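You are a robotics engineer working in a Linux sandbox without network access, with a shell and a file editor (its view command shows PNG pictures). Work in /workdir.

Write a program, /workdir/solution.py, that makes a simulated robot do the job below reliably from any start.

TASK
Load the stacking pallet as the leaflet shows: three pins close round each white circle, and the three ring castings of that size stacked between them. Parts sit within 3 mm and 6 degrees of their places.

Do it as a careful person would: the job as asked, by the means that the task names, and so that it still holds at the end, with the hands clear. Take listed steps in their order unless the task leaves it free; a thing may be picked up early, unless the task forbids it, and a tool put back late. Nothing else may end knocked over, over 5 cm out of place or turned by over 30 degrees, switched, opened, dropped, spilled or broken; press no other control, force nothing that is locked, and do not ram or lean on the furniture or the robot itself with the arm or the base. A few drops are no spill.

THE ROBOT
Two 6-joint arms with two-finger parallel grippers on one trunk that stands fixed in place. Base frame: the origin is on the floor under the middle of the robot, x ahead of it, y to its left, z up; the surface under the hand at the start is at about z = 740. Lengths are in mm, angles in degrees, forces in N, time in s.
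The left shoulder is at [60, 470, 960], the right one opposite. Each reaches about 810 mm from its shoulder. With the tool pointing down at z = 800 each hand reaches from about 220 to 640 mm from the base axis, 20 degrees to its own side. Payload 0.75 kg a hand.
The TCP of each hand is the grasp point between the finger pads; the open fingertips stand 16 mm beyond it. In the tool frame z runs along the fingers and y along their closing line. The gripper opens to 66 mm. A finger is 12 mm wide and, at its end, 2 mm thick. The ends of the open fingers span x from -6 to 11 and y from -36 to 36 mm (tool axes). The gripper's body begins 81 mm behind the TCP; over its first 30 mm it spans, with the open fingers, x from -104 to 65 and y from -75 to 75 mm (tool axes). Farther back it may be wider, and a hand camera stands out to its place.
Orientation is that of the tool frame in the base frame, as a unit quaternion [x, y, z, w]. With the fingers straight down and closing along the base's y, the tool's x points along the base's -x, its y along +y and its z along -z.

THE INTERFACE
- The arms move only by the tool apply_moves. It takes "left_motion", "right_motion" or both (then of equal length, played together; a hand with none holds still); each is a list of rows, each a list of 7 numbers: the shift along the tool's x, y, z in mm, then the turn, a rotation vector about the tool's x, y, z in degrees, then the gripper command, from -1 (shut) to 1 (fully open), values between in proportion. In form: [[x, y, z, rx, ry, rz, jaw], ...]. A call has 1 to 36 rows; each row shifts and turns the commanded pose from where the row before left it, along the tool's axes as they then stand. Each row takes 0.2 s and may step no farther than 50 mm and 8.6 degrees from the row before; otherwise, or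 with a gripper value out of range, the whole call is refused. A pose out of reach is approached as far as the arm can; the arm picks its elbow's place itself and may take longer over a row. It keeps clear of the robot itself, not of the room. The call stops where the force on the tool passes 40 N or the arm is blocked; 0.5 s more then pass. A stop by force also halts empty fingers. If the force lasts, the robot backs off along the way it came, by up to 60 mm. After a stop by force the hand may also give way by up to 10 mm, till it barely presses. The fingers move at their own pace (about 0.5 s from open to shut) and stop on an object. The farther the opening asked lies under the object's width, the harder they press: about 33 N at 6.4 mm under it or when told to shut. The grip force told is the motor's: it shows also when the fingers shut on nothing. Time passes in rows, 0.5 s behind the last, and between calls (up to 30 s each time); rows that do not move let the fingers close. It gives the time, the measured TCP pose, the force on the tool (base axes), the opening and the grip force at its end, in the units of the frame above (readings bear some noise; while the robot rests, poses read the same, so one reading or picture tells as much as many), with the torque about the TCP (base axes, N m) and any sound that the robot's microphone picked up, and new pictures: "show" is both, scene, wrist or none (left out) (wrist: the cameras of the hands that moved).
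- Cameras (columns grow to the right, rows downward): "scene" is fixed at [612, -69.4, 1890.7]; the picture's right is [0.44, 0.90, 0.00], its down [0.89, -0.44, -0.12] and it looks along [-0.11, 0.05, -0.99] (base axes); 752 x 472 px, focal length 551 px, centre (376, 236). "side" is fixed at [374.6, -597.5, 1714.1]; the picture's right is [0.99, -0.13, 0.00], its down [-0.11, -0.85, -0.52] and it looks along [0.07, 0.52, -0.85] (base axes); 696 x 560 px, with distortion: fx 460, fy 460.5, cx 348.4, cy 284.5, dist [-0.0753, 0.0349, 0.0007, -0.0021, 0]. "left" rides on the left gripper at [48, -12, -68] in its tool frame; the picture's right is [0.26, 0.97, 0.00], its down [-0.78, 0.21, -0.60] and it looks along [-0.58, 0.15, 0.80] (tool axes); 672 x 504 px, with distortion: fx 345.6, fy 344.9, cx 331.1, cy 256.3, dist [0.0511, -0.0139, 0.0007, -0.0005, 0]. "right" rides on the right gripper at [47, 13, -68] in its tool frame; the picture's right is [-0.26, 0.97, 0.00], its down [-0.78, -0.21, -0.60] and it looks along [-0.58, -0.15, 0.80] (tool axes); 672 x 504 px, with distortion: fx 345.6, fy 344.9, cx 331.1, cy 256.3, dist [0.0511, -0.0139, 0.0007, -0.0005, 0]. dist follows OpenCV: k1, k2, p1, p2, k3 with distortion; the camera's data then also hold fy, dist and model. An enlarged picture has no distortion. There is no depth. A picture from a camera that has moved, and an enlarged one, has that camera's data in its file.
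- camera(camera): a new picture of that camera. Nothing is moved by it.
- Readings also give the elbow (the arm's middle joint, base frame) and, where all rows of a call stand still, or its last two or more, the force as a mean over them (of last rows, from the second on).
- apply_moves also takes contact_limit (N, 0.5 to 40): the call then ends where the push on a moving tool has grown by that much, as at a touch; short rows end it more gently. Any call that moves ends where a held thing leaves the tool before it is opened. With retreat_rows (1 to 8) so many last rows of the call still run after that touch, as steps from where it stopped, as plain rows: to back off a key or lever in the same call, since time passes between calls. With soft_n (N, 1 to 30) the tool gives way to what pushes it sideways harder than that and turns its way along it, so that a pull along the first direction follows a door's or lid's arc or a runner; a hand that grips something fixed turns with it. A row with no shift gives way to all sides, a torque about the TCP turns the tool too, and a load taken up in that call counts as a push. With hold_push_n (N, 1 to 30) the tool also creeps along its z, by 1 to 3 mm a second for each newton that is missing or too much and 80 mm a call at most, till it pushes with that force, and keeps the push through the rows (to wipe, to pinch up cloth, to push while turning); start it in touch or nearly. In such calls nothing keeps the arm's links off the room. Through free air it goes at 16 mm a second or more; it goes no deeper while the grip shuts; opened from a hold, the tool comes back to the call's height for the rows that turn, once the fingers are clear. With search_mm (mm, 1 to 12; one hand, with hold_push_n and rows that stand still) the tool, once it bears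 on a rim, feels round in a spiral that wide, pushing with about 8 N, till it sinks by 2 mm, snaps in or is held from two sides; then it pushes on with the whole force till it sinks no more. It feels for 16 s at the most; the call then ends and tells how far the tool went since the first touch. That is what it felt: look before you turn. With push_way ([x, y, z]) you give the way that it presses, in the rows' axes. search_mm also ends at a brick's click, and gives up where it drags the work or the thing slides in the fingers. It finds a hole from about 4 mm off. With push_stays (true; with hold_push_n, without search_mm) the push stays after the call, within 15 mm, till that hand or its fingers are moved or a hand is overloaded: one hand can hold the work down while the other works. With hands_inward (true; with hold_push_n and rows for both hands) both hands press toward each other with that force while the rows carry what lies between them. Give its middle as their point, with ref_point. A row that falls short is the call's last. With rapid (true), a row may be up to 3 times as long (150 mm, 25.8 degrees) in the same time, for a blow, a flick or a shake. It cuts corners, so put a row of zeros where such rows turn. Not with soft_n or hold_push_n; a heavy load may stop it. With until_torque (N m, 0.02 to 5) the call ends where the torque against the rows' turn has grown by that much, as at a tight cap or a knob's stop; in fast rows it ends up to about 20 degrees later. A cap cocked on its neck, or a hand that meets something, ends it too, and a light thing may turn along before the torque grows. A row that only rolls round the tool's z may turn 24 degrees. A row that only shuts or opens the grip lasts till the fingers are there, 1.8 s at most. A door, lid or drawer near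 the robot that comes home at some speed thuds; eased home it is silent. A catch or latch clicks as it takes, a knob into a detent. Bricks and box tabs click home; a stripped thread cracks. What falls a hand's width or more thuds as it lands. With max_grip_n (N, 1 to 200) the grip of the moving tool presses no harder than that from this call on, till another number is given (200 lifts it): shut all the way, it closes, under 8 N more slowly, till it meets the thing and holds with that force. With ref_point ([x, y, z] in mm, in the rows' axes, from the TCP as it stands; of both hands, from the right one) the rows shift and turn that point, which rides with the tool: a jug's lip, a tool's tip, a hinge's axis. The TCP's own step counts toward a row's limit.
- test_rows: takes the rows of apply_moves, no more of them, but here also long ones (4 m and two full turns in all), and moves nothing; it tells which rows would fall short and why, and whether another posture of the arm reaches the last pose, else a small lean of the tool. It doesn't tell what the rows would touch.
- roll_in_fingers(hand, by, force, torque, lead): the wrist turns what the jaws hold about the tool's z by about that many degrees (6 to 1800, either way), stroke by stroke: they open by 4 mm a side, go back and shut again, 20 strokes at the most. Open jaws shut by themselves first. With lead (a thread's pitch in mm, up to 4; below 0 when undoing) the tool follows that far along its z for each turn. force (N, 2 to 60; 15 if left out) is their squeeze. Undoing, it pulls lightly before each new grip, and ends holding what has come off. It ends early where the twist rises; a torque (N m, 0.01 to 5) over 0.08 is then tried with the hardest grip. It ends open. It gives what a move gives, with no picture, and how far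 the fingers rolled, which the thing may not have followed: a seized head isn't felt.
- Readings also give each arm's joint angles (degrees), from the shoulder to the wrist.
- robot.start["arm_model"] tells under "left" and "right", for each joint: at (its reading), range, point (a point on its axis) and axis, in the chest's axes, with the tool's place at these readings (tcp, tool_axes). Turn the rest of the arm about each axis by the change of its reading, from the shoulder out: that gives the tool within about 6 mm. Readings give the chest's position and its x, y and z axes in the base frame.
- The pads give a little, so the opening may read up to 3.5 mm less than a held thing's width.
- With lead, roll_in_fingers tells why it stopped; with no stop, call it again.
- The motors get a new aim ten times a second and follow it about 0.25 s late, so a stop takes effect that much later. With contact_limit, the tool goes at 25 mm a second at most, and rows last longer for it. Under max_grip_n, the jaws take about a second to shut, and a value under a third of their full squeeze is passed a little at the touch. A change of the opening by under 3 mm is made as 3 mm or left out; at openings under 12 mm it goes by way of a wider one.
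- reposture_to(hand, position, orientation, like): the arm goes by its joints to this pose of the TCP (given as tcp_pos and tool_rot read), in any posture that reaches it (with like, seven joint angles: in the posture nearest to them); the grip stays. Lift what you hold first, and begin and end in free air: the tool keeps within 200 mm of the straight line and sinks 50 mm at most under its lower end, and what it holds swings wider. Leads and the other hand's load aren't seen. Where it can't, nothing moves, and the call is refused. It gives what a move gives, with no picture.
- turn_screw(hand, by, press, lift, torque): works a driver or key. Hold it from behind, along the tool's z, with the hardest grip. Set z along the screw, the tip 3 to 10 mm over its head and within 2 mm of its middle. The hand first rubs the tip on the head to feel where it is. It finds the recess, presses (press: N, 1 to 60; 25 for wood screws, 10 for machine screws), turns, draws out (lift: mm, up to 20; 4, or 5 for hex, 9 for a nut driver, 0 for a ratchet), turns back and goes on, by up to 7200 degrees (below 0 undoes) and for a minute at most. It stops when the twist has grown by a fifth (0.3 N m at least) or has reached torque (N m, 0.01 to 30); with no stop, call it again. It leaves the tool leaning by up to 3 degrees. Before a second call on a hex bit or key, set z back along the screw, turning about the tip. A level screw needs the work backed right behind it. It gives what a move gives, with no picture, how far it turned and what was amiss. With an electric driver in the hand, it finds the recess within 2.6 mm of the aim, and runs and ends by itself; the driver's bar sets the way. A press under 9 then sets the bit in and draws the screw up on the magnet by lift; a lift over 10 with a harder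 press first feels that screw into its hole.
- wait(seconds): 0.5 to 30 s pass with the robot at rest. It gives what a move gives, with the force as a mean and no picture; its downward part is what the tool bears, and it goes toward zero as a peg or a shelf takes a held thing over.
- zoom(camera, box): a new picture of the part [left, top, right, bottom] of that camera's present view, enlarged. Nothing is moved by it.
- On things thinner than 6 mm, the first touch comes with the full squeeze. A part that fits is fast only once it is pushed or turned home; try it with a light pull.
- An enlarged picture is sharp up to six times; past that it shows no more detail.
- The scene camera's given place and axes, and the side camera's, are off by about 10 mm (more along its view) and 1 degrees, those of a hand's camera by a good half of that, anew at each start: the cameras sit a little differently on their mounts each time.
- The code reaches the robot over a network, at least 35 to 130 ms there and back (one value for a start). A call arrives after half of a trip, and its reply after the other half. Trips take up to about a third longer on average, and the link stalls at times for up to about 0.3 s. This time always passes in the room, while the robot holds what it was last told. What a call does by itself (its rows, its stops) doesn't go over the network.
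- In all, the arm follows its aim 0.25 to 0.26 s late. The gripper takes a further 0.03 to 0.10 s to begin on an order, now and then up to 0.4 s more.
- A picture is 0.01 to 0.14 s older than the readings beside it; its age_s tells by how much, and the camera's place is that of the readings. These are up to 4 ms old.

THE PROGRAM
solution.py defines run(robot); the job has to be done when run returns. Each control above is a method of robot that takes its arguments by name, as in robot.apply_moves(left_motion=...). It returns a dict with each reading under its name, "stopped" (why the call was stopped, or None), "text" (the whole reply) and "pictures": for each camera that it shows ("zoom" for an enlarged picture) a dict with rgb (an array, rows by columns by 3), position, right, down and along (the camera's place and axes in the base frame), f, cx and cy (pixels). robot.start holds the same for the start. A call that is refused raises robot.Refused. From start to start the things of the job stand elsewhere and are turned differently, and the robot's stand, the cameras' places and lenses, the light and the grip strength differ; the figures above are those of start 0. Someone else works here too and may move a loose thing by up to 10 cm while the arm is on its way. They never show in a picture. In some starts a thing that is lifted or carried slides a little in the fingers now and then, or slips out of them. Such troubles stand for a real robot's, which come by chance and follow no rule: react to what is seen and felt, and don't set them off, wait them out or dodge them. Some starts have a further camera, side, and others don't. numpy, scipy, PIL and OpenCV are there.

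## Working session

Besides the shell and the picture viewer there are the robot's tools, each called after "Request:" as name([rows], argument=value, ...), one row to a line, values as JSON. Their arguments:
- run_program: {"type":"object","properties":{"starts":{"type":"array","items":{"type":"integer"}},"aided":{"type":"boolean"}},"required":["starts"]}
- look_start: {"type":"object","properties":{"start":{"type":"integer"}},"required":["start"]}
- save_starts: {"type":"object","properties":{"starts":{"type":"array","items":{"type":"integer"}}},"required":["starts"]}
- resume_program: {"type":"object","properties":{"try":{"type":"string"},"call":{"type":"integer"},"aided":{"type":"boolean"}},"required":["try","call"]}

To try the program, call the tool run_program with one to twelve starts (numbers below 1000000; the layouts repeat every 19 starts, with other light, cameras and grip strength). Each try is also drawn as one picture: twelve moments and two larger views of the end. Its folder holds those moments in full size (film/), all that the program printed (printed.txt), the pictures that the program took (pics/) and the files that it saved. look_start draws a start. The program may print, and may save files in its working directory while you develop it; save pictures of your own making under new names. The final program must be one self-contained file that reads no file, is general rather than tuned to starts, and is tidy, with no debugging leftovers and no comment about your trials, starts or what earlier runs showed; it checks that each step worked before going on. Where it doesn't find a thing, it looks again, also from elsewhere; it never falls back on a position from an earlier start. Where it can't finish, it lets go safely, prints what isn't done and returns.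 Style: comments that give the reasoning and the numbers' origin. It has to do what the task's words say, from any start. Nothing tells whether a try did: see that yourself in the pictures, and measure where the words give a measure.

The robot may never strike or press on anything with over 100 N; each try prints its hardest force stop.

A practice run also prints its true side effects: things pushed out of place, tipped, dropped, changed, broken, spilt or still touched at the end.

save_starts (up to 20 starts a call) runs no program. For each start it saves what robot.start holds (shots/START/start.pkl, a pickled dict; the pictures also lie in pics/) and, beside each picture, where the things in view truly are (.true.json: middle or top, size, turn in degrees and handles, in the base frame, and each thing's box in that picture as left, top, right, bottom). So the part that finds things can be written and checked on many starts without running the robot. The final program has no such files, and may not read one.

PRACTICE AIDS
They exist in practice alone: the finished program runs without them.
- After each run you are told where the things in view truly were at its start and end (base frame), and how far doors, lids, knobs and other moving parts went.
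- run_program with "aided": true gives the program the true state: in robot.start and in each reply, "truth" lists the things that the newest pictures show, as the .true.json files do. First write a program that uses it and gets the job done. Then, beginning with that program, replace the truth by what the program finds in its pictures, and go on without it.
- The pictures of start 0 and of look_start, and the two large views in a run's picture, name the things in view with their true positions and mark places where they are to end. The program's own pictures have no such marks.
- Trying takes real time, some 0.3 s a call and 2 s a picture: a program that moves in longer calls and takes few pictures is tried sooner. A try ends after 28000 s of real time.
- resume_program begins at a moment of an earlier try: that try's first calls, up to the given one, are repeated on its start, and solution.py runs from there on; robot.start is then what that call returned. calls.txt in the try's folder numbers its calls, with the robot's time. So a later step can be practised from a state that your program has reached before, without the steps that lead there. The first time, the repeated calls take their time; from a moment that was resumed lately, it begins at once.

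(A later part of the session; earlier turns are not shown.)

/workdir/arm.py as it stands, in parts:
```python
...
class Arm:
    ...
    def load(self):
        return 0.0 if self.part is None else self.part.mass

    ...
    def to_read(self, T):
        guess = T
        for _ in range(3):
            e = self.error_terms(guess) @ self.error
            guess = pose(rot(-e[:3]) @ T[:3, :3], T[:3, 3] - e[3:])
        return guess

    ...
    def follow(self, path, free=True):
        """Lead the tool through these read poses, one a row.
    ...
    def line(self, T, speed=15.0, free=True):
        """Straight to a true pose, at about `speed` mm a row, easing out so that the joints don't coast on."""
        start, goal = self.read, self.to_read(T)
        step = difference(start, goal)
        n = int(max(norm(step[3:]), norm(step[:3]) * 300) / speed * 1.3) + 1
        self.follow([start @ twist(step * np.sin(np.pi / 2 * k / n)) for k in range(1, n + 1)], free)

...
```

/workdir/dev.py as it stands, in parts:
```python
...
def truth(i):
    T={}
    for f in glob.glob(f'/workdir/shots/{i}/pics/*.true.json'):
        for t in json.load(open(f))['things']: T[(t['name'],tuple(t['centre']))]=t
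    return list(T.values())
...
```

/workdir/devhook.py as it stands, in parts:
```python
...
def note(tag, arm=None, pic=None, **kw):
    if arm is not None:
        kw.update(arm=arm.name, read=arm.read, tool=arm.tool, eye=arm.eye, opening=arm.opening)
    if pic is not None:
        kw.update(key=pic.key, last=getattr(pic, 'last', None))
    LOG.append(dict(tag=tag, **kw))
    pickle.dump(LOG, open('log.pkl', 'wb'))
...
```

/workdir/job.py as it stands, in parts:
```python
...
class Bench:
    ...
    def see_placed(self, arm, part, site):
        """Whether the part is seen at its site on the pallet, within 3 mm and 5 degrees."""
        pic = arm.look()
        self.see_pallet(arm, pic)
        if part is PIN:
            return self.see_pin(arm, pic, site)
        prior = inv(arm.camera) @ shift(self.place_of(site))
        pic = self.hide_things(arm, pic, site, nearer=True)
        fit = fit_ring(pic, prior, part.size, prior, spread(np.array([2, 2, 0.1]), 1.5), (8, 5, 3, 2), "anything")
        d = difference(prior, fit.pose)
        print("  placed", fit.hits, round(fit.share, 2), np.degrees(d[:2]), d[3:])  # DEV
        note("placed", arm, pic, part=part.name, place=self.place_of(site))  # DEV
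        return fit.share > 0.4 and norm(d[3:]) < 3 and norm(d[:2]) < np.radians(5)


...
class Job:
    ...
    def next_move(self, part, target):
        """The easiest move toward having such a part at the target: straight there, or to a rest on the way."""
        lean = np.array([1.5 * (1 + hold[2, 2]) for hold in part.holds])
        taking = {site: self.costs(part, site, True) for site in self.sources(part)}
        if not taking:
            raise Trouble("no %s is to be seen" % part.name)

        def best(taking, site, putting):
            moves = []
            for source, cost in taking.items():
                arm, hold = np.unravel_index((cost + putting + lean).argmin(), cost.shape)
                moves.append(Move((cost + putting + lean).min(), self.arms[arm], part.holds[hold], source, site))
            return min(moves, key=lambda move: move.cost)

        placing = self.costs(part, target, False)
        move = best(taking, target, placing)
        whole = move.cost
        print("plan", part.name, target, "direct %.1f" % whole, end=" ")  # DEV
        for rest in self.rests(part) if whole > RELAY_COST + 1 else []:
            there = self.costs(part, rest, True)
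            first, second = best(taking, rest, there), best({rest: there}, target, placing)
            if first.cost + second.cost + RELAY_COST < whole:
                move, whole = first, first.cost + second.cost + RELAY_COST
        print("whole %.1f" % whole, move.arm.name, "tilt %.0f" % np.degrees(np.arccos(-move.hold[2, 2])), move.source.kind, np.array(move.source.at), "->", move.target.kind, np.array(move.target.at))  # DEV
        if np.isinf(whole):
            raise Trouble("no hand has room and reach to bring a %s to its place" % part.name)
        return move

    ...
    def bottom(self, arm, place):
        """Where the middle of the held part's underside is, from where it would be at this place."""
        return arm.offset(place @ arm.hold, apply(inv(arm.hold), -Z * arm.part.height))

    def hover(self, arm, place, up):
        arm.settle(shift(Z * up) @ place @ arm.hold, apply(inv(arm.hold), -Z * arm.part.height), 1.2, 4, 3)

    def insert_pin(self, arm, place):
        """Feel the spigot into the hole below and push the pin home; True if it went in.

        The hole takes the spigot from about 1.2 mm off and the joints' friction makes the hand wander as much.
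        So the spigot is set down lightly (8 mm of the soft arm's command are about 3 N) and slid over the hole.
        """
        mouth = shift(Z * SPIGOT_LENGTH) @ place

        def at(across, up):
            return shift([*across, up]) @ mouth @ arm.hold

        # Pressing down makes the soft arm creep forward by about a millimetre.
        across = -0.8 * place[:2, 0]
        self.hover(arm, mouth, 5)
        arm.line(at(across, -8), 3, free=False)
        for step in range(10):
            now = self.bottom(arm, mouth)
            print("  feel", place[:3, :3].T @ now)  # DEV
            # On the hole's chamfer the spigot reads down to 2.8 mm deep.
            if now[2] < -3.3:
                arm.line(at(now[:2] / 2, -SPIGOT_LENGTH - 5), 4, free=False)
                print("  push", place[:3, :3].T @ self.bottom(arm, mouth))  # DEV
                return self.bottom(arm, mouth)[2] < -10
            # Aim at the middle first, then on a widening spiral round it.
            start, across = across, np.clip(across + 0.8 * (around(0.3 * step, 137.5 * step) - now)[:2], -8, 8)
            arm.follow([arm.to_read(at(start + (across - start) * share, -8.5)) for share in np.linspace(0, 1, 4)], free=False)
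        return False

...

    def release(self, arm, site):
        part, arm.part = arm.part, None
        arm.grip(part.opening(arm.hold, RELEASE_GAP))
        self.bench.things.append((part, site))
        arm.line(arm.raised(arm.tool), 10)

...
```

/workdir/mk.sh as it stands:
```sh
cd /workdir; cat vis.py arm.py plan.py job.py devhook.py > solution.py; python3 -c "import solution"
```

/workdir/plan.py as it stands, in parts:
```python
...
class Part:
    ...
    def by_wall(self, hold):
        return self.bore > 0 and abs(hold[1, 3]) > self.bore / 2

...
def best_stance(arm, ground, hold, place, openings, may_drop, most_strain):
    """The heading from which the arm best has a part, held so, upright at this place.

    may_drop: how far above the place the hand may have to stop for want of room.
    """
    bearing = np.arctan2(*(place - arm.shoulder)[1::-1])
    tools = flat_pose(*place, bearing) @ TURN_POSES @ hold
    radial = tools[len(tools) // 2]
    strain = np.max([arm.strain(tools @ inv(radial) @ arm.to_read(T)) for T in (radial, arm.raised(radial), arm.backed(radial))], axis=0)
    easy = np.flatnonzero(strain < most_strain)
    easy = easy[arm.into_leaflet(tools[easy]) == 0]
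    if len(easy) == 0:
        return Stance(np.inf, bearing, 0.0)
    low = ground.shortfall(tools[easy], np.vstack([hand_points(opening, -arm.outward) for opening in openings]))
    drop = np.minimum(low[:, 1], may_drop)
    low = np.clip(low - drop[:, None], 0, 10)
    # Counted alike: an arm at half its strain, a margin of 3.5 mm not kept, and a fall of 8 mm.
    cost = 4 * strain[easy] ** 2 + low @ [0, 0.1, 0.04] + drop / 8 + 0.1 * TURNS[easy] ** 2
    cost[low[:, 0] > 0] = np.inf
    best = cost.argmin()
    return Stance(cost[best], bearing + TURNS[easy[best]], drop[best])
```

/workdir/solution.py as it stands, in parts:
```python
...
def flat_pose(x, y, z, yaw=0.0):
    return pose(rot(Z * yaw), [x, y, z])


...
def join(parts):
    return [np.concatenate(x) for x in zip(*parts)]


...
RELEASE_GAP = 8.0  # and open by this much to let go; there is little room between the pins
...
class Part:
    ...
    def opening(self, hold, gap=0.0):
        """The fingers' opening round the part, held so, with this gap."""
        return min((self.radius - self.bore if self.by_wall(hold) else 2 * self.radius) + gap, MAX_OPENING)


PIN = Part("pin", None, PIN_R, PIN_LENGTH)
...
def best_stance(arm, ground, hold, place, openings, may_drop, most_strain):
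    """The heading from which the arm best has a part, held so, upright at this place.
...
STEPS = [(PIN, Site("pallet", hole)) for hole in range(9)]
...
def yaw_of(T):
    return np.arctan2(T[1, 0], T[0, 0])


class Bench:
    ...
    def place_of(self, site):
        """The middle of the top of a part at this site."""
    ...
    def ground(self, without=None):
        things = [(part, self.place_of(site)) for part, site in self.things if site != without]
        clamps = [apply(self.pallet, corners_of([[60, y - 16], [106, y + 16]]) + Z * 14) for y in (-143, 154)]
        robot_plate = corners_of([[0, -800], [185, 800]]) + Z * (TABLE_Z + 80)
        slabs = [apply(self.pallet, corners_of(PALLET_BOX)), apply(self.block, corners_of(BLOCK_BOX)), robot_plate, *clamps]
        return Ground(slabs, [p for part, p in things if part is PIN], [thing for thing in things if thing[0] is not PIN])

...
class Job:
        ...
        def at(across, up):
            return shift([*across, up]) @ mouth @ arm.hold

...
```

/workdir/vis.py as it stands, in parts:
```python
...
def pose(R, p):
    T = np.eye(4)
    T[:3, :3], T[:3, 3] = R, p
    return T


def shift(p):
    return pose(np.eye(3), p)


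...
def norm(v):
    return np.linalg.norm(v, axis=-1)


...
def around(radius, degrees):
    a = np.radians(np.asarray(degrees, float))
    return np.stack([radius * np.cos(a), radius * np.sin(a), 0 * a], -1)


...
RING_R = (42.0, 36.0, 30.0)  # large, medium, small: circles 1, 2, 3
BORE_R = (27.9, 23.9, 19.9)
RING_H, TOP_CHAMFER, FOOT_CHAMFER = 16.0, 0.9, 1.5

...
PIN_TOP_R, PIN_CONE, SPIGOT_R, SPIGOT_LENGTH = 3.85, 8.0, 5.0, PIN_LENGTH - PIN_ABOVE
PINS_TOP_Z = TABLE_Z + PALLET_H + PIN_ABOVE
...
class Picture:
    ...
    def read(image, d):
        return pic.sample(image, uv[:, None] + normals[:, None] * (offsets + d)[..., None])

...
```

```bash
cd /workdir && sed -i 's/BORE_R = (27.9, 23.9, 19.9)/BORE_R = (27.9, 22.9, 17.9)/; s/RING_H, TOP_CHAMFER, FOOT_CHAMFER = 16.0, 0.9, 1.5/RING_H, TOP_CHAMFER, FOOT_CHAMFER = 16.0, 1.05, 1.35/' vis.py && sh mk.sh && cat t2.py && python3 - <<'E'
import pickle,numpy as np
np.set_printoptions(precision=1,suppress=True,linewidth=200)
L=pickle.load(open('layouts.pkl','rb'))
print(type(L), L[0] if not isinstance(L,dict) else L[0])
E
```

```text
from dev import *
import solution as S
from solution import *
import sys,io,contextlib
class Rb: pass
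LAY=pickle.load(open('layouts.pkl','rb'))
for i in map(int,sys.argv[1:]):
    r=Rb(); r.start=pickle.load(open(f'shots/{i}/start.pkl','rb'))
    job=Job(r); b=job.bench; R,b.pallet,L=LAY[i]
    for a in job.arms: a.leaflet=L
    T=truth(i); pins=[t for t in T if 'pin' in t['name']]; c=np.mean([t['centre'] for t in pins],0)
    b.block=flat_pose(c[0],c[1],762,np.radians(pins[0]['yaw']))
    b.things+=[(RINGS[s],Site('mat',tuple(p))) for s,p in R]
    print('start',i,end=': '); t0=time.time()
    for part,target in STEPS:
        try:
          while (part,target) not in b.things:
            with contextlib.redirect_stdout(io.StringIO()): m=job.next_move(part,target)
            b.things.remove((part,m.source))
            d=job.upright(m.arm,part,m.hold,m.target,False)[1]
            print('%s%.0f:%.1f%s'%(m.arm.name[0],np.degrees(np.arccos(-m.hold[2,2])),m.cost,'d%.0f'%d if d>1 else ''),end=' ' if m.target==target else '>')
            b.things.append((part,m.target))
        except Trouble as e: print('TROUBLE',e)
    print('%.0f s'%(time.time()-t0))
<class 'dict'> ([(0, array([441., 275.])), (0, array([592., 445.])), (0, array([ 407., -435.])), (1, array([383., 384.])), (1, array([582., 312.])), (1, array([ 659., -397.])), (2, array([709., 407.])), (2, array([ 530.9, -258.5])), (2, array([705.5, 275.3]))], array([[  1. ,   0. ,   0. , 520.3],
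       [  0. ,   1. ,   0. ,  -5.1],
       [  0. ,   0. ,   1. , 764. ],
       [  0. ,   0. ,   0. ,   1. ]]), array([[  1. ,  -0.2,   0. , 727.1],
       [  0.2,   1. ,   0. , -61.6],
       [  0. ,   0. ,   1. , 740. ],
       [  0. ,   0. ,   0. ,   1. ]]))
```

View /workdir/runs/017_start0/film.png

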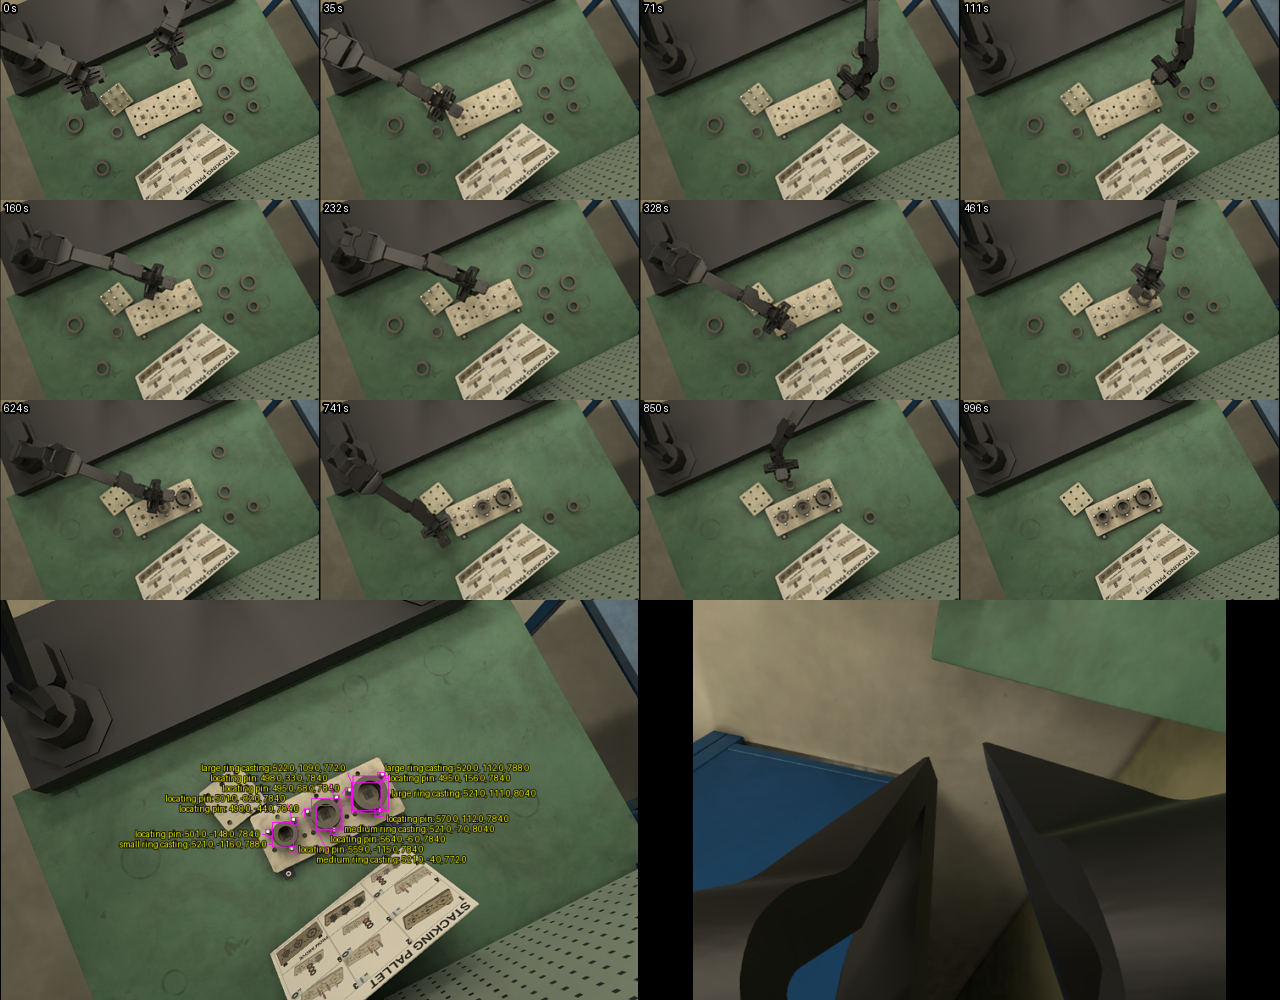

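```bash
cd /workdir && cat > t8.py <<'E'
from dev import *
import solution as S
from solution import *
import sys,io,contextlib
class Rb: pass
LAY=pickle.load(open('layouts.pkl','rb'))
for i in map(int,sys.argv[1:]):
    r=Rb(); r.start=pickle.load(open(f'shots/{i}/start.pkl','rb'))
    job=Job(r); b=job.bench; R,b.pallet,L=LAY[i]
    for a in job.arms: a.leaflet=L
    T=truth(i); pins=[t for t in T if 'pin' in t['name']]; c=np.mean([t['centre'] for t in pins],0)
    b.block=flat_pose(c[0],c[1],762,np.radians(pins[0]['yaw']))
    print('start',i,b.pallet[:2,3],round(np.degrees(yaw_of(b.pallet))),end=' ')
    for k,(part,target) in enumerate(STEPS):
        if part is PIN or target.at[1]>0: continue
        b.things=STEPS[:k]; g=b.ground(target); out=[]
        for arm in job.arms:
            for h in part.holds:
                op=(part.opening(h),part.opening(h,RELEASE_GAP))
                s=best_stance(arm,g,h,b.place_of(target),op,0.0,1.3)
                if np.isfinite(s.cost): out.append((round(s.cost,1),'%s%.0f%s'%(arm.name[0],np.degrees(np.arccos(-h[2,2])),'+-x'[0 if h[1,3]>5 else 1 if h[1,3]<-5 else 2])))
        print(part.name[:3],' '.join('%s:%.1f'%(n,c) for c,n in sorted(out)[:5]),end=' | ')
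    print()
E
python3 t8.py $(seq 0 18)
```

```text
start 0 [520.3  -5.1] 0 lar l12-:0.1 l12+:0.2 l18+:0.3 l18-:0.3 l6-:0.3 | med r18+:5.3 r18-:5.7 | sma r12+:0.5 r12-:0.5 r6+:1.0 r6-:1.2 r18-:1.4 | 
start 1 [517.5  -5.1] 0 lar l12-:0.1 l12+:0.2 l6-:0.2 l18+:0.3 l18-:0.3 | med r18+:4.7 r18-:5.5 l18+:7.1 l18-:7.1 | sma r12+:0.4 r12-:0.4 r6+:0.9 r6-:1.0 r0+:1.4 | 
start 2 [518.7  -6.9] -2 lar l12-:0.1 l12+:0.3 l18+:0.3 l18-:0.3 l6-:0.3 | med r18+:4.6 r18-:4.8 | sma r12+:0.4 r12-:0.5 r6+:0.8 r6-:0.9 r0+:1.2 | 
start 3 [ 520.9 -107. ] 0 lar l24+:2.5 l18-:3.6 l18+:3.8 l24-:4.1 | med r12+:0.4 r12-:0.5 r18+:0.5 r18-:0.5 r6+:0.6 | sma r0-:0.4 r12+:0.4 r12-:0.4 r6-:0.4 r0+:0.5 | 
start 4 [518.4  -8.1] 0 lar l12-:0.1 l12+:0.2 l18+:0.3 l18-:0.3 l6-:0.3 | med r18+:4.3 r18-:4.8 | sma r12+:0.4 r12-:0.4 r6+:0.8 r6-:1.0 r0+:1.3 | 
start 5 [567.7  45. ] -2 lar l12-:0.3 l18+:0.4 l18-:0.4 l12+:0.7 l6-:0.8 | med  | sma r33x:0.7 r30x:0.8 r36x:1.2 r27x:1.3 r30-:1.6 | 
start 6 [519.3  -4.8] 2 lar l12+:0.1 l12-:0.1 l6-:0.2 l18+:0.3 l18-:0.3 | med r18+:5.1 r18-:5.6 | sma r12-:0.5 r12+:0.7 r27x:0.8 r6+:1.0 r30x:1.3 | 
start 7 [517.6 -53.8] 0 lar l18-:0.5 l18+:0.6 l12-:1.0 l12+:1.4 l24+:1.4 | med r18+:0.9 r18-:1.1 r12+:2.1 r12-:2.3 r6+:4.5 | sma r12+:0.4 r12-:0.4 r6-:0.4 r0+:0.5 r6+:0.5 | 
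start 8 [518.9  -4.7] 0 lar l12-:0.1 l12+:0.2 l6-:0.2 l18+:0.3 l18-:0.3 | med r18+:5.1 r18-:5.5 | sma r12+:0.5 r12-:0.7 r6+:0.9 r6-:1.1 r18-:1.4 | 
start 9 [519.5  -7.6] 0 lar l12-:0.1 l12+:0.2 l18+:0.3 l18-:0.3 l6-:0.3 | med r18+:4.6 r18-:5.1 | sma r12+:0.4 r12-:0.4 r6+:0.9 r6-:1.1 r0+:1.4 | 
start 10 [518.5  46.8] 0 lar l6+:0.0 l6-:0.0 l0+:0.1 l0-:0.1 l12+:0.1 | med l18+:1.2 l18-:1.2 l12-:2.7 l12+:2.9 l6-:5.9 | sma r24-:1.4 r27x:1.5 r36+:1.5 r27-:1.6 r30+:1.6 | 
start 11 [518.9  -7.3] 0 lar l12-:0.1 l12+:0.2 l18+:0.3 l18-:0.3 l6-:0.3 | med r18+:4.5 r18-:5.3 | sma r12+:0.4 r12-:0.4 r6+:0.8 r6-:1.0 r0+:1.4 | 
start 12 [519.5  -4.4] 2 lar l12+:0.1 l12-:0.1 l6-:0.2 l18+:0.3 l18-:0.3 | med r18+:5.2 r18-:5.5 | sma r12+:0.5 r12-:0.8 r27x:0.8 r6+:1.1 r30x:1.3 | 
start 13 [519.1  -6.8] 0 lar l12-:0.1 l12+:0.2 l18+:0.3 l18-:0.3 l6-:0.3 | med r18+:4.7 r18-:5.2 | sma r12+:0.4 r12-:0.7 r6+:0.9 r6-:1.1 r0+:1.4 | 
start 14 [521.2  -4.4] 0 lar l12-:0.1 l12+:0.2 l18+:0.3 l18-:0.3 l6-:0.3 | med r18+:5.6 r18-:6.0 | sma r12+:0.5 r12-:0.5 r6+:1.0 r6-:1.3 r18-:1.4 | 
start 15 [521.  -5.] 0 lar l12-:0.1 l12+:0.2 l18+:0.3 l18-:0.3 l6-:0.3 | med r18+:5.4 r18-:5.6 | sma r12+:0.5 r12-:0.5 r6+:1.0 r6-:1.2 r18-:1.4 | 
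start 16 [520.2  -8. ] -2 lar l12-:0.1 l12+:0.3 l18+:0.3 l18-:0.3 l6-:0.4 | med r18+:4.7 r18-:4.9 | sma r12+:0.4 r12-:0.6 r6+:0.8 r6-:0.9 r0+:1.3 | 
start 17 [519.7  -7.2] 2 lar l12-:0.1 l12+:0.2 l6-:0.2 l18+:0.3 l18-:0.3 | med r18+:4.7 r18-:4.7 | sma r12-:0.7 r12+:0.8 r27x:0.8 r6+:1.0 r30x:1.3 | 
start 18 [517.8  -5.1] 0 lar l12-:0.1 l12+:0.2 l6-:0.2 l18+:0.3 l18-:0.3 | med r18+:4.7 r18-:5.0 l18+:7.2 l18-:7.2 | sma r12+:0.4 r12-:0.4 r6+:0.9 r6-:1.0 r0+:1.4 | 
```

```bash
cd /workdir && head -c 600 shots/0/pics/*scene.true.json; echo; python3 - <<'E'
s=open('job.py').read()
a=s.index('    def insert_pin'); b=s.index('    def release')
s=s[:a]+'''    def slide(self, arm, place, command, wanted):
        """Slide the lightly touching part toward `wanted` (mm from the place); returns the new command (likewise)."""
        step = 0.8 * (wanted - self.bottom(arm, place)) * [1, 1, 0]
        goal = np.r_[np.clip((command + step)[:2], -8, 8), command[2]]
        arm.follow([arm.to_read(shift(at) @ place @ arm.hold) for at in np.linspace(command, goal, 4)], free=False)
        return goal

    def insert_pin(self, arm, place):
        """Feel the spigot into the hole below and push the pin home; True if it went in.

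        The hole takes the spigot from about 1.2 mm off and the joints' friction makes the hand wander as much.
        So the spigot is set down lightly (8 mm of the soft arm's command are about 3 N) and slid over the hole.
        """
        mouth = shift(Z * SPIGOT_LENGTH) @ place
        self.hover(arm, mouth, 5)
        # Pressing down makes the arm creep forward by about a millimetre.
        command = -0.8 * place[:3, 0] - 8.5 * Z
        arm.line(shift(command) @ mouth @ arm.hold, 3, free=False)
        for step in range(10):
            now = self.bottom(arm, mouth)
            print("  feel", place[:3, :3].T @ now)  # DEV
            # On the hole's chamfer the spigot reads down to 2.8 mm deep.
            if now[2] < -3.3:
                arm.line(shift([*now[:2] / 2, -5]) @ place @ arm.hold, 4, free=False)
                print("  push", place[:3, :3].T @ self.bottom(arm, mouth))  # DEV
                return self.bottom(arm, mouth)[2] < -10
            # Aim at the middle first, then on a widening spiral round it.
            command = self.slide(arm, mouth, command, around(0.3 * step, 137.5 * step))
        return False

    def stack_ring(self, arm, place, drop):
        """Lower the ring between the pins, whose cones guide it from 4 mm off, and centre it; True if it went down."""
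        mouth = pose(place[:3, :3], [*place[:2, 3], PINS_TOP_Z + RING_H])
        self.hover(arm, mouth, 6)
        print("  over", place[:3, :3].T @ self.bottom(arm, mouth))  # DEV
        arm.line(shift(-Z * 12) @ mouth @ arm.hold, 3, free=False)
        print("  cones", place[:3, :3].T @ self.bottom(arm, mouth))  # DEV
        if self.bottom(arm, mouth)[2] > -4:
            return False
        command = Z * (drop if drop > 2 else -4)
        for _ in range(2):
            arm.line(shift(command) @ place @ arm.hold, 4, free=False)
            print("  down", place[:3, :3].T @ self.bottom(arm, place), round(drop, 1))  # DEV
            if self.bottom(arm, place)[2] < drop + 3:
                break
            command = command - Z * 5
        else:
            return False
        # Toward the gaps between the pins a ring has more than the 3 mm allowed.
        for _ in range(5):
            if norm(self.bottom(arm, place)[:2]) < 0.9:
                break
            command = self.slide(arm, place, command, np.zeros(3))
            print("  centre", place[:3, :3].T @ self.bottom(arm, place))  # DEV
        print("  let go", self.bottom(arm, place))  # DEV
        return True

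'''+s[b:]
s=s.replace('''        lean = np.array([1.5 * (1 + hold[2, 2]) for hold in part.holds])
''','''        # Other things alike, an upright hand is better, and so is a ring taken by its wall.
        lean = np.array([1.5 * (1 + hold[2, 2]) + (part is not PIN and not part.by_wall(hold)) for hold in part.holds])
''')
s=s.replace('''        note("placed", arm, pic, part=part.name, place=self.place_of(site))''','''        note("placed", arm, pic, part=part.name, place=self.place_of(site), P=self.pallet, free=np.packbits(pic.free))''')
open('job.py','w').write(s)
s=open('plan.py').read()
s=s.replace('''a margin of 3.5 mm not kept, and a fall of 8 mm.''','''a margin of 3.5 mm not kept, and a fall of 4 mm.''').replace("drop / 8","drop / 4")
open('plan.py','w').write(s)
E
sh mk.sh; python3 t2.py 0 5 & python3 t2.py 10 3; wait
```

```text
{"time_s": 0.0, "things": [{"name": "locating pin", "centre": [330.0, -163.0, 781.0], "size": [14.0, 14.0, 71.0], "yaw": -77.0, "tilt": 0, "foot_top_z": [746.0, 817.0], "box": [270, 198, 281, 209]}, {"name": "locating pin", "centre": [340.0, -206.0, 781.0], "size": [14.0, 14.0, 71.0], "yaw": -77.0, "tilt": 0, "foot_top_z": [746.0, 817.0], "box": [253, 211, 264, 222]}, {"name": "locating pin", "centre": [350.0, -249.0, 781.0], "size": [14.0, 14.0, 71.0], "yaw": -77.0, "tilt": 0, "foot_top_z": [746.0, 817.0], "box": [236, 225, 248, 234]}, {"name": "locating pin", "centre": [373.0, -153.0, 781.0]
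start 0: l39:1.1 l39:1.5 r39:1.4 r36:2.1 r36:0.8 r24:0.3 r24:0.3 r18:0.2 r6:0.0 l12:0.1 l12:0.1 r0:0.1>l12:0.1 r27:4.0d11 l30:1.3 l27:2.6 r12:0.5 l33:0.5>r12:0.4 l36:1.1>r18:0.1 36 s
start 5: l39:0.8 l39:1.3 r39:1.1>l24:0.2 l42:4.7 r39:1.4>l27:0.7 r36:0.9 r36:1.3 r33:0.6 r24:0.2 l12:0.3 l18:0.2 r0:0.1>l18:0.1 l30:5.1d15 l30:2.4 r6:0.0>l36:0.6 r33:2.0 l36:0.5>r24:1.8 l45:5.6>r30:0.6 41 s
start 10: r33:0.7>l18:0.1 r33:0.6>l18:0.1 r33:0.5>l18:0.1 r18:0.2>l36:0.9 r39:2.6 r30:0.6 r30:0.6 r27:0.3 r12:0.1 l6:0.0 l0:0.1 r0:0.0>l12:0.0 l18:1.4 l18:1.6 r39:1.5 r36:3.7 l36:0.9>r24:0.6 l48:6.5>r24:0.2 41 s
start 3: r24:0.8>l39:1.0 r36:2.7 r24:0.6 r24:0.4 r18:0.6 r6:0.1 r6:0.2 r0:0.1 r0:0.0 l24:2.3d3 l30:0.6 r30:1.6 r12:0.5 l0:0.0>r18:0.1 l27:0.3>r18:0.1 r12:2.0 l45:3.8>r6:0.1 l45:3.9>r6:0.0 37 s
```

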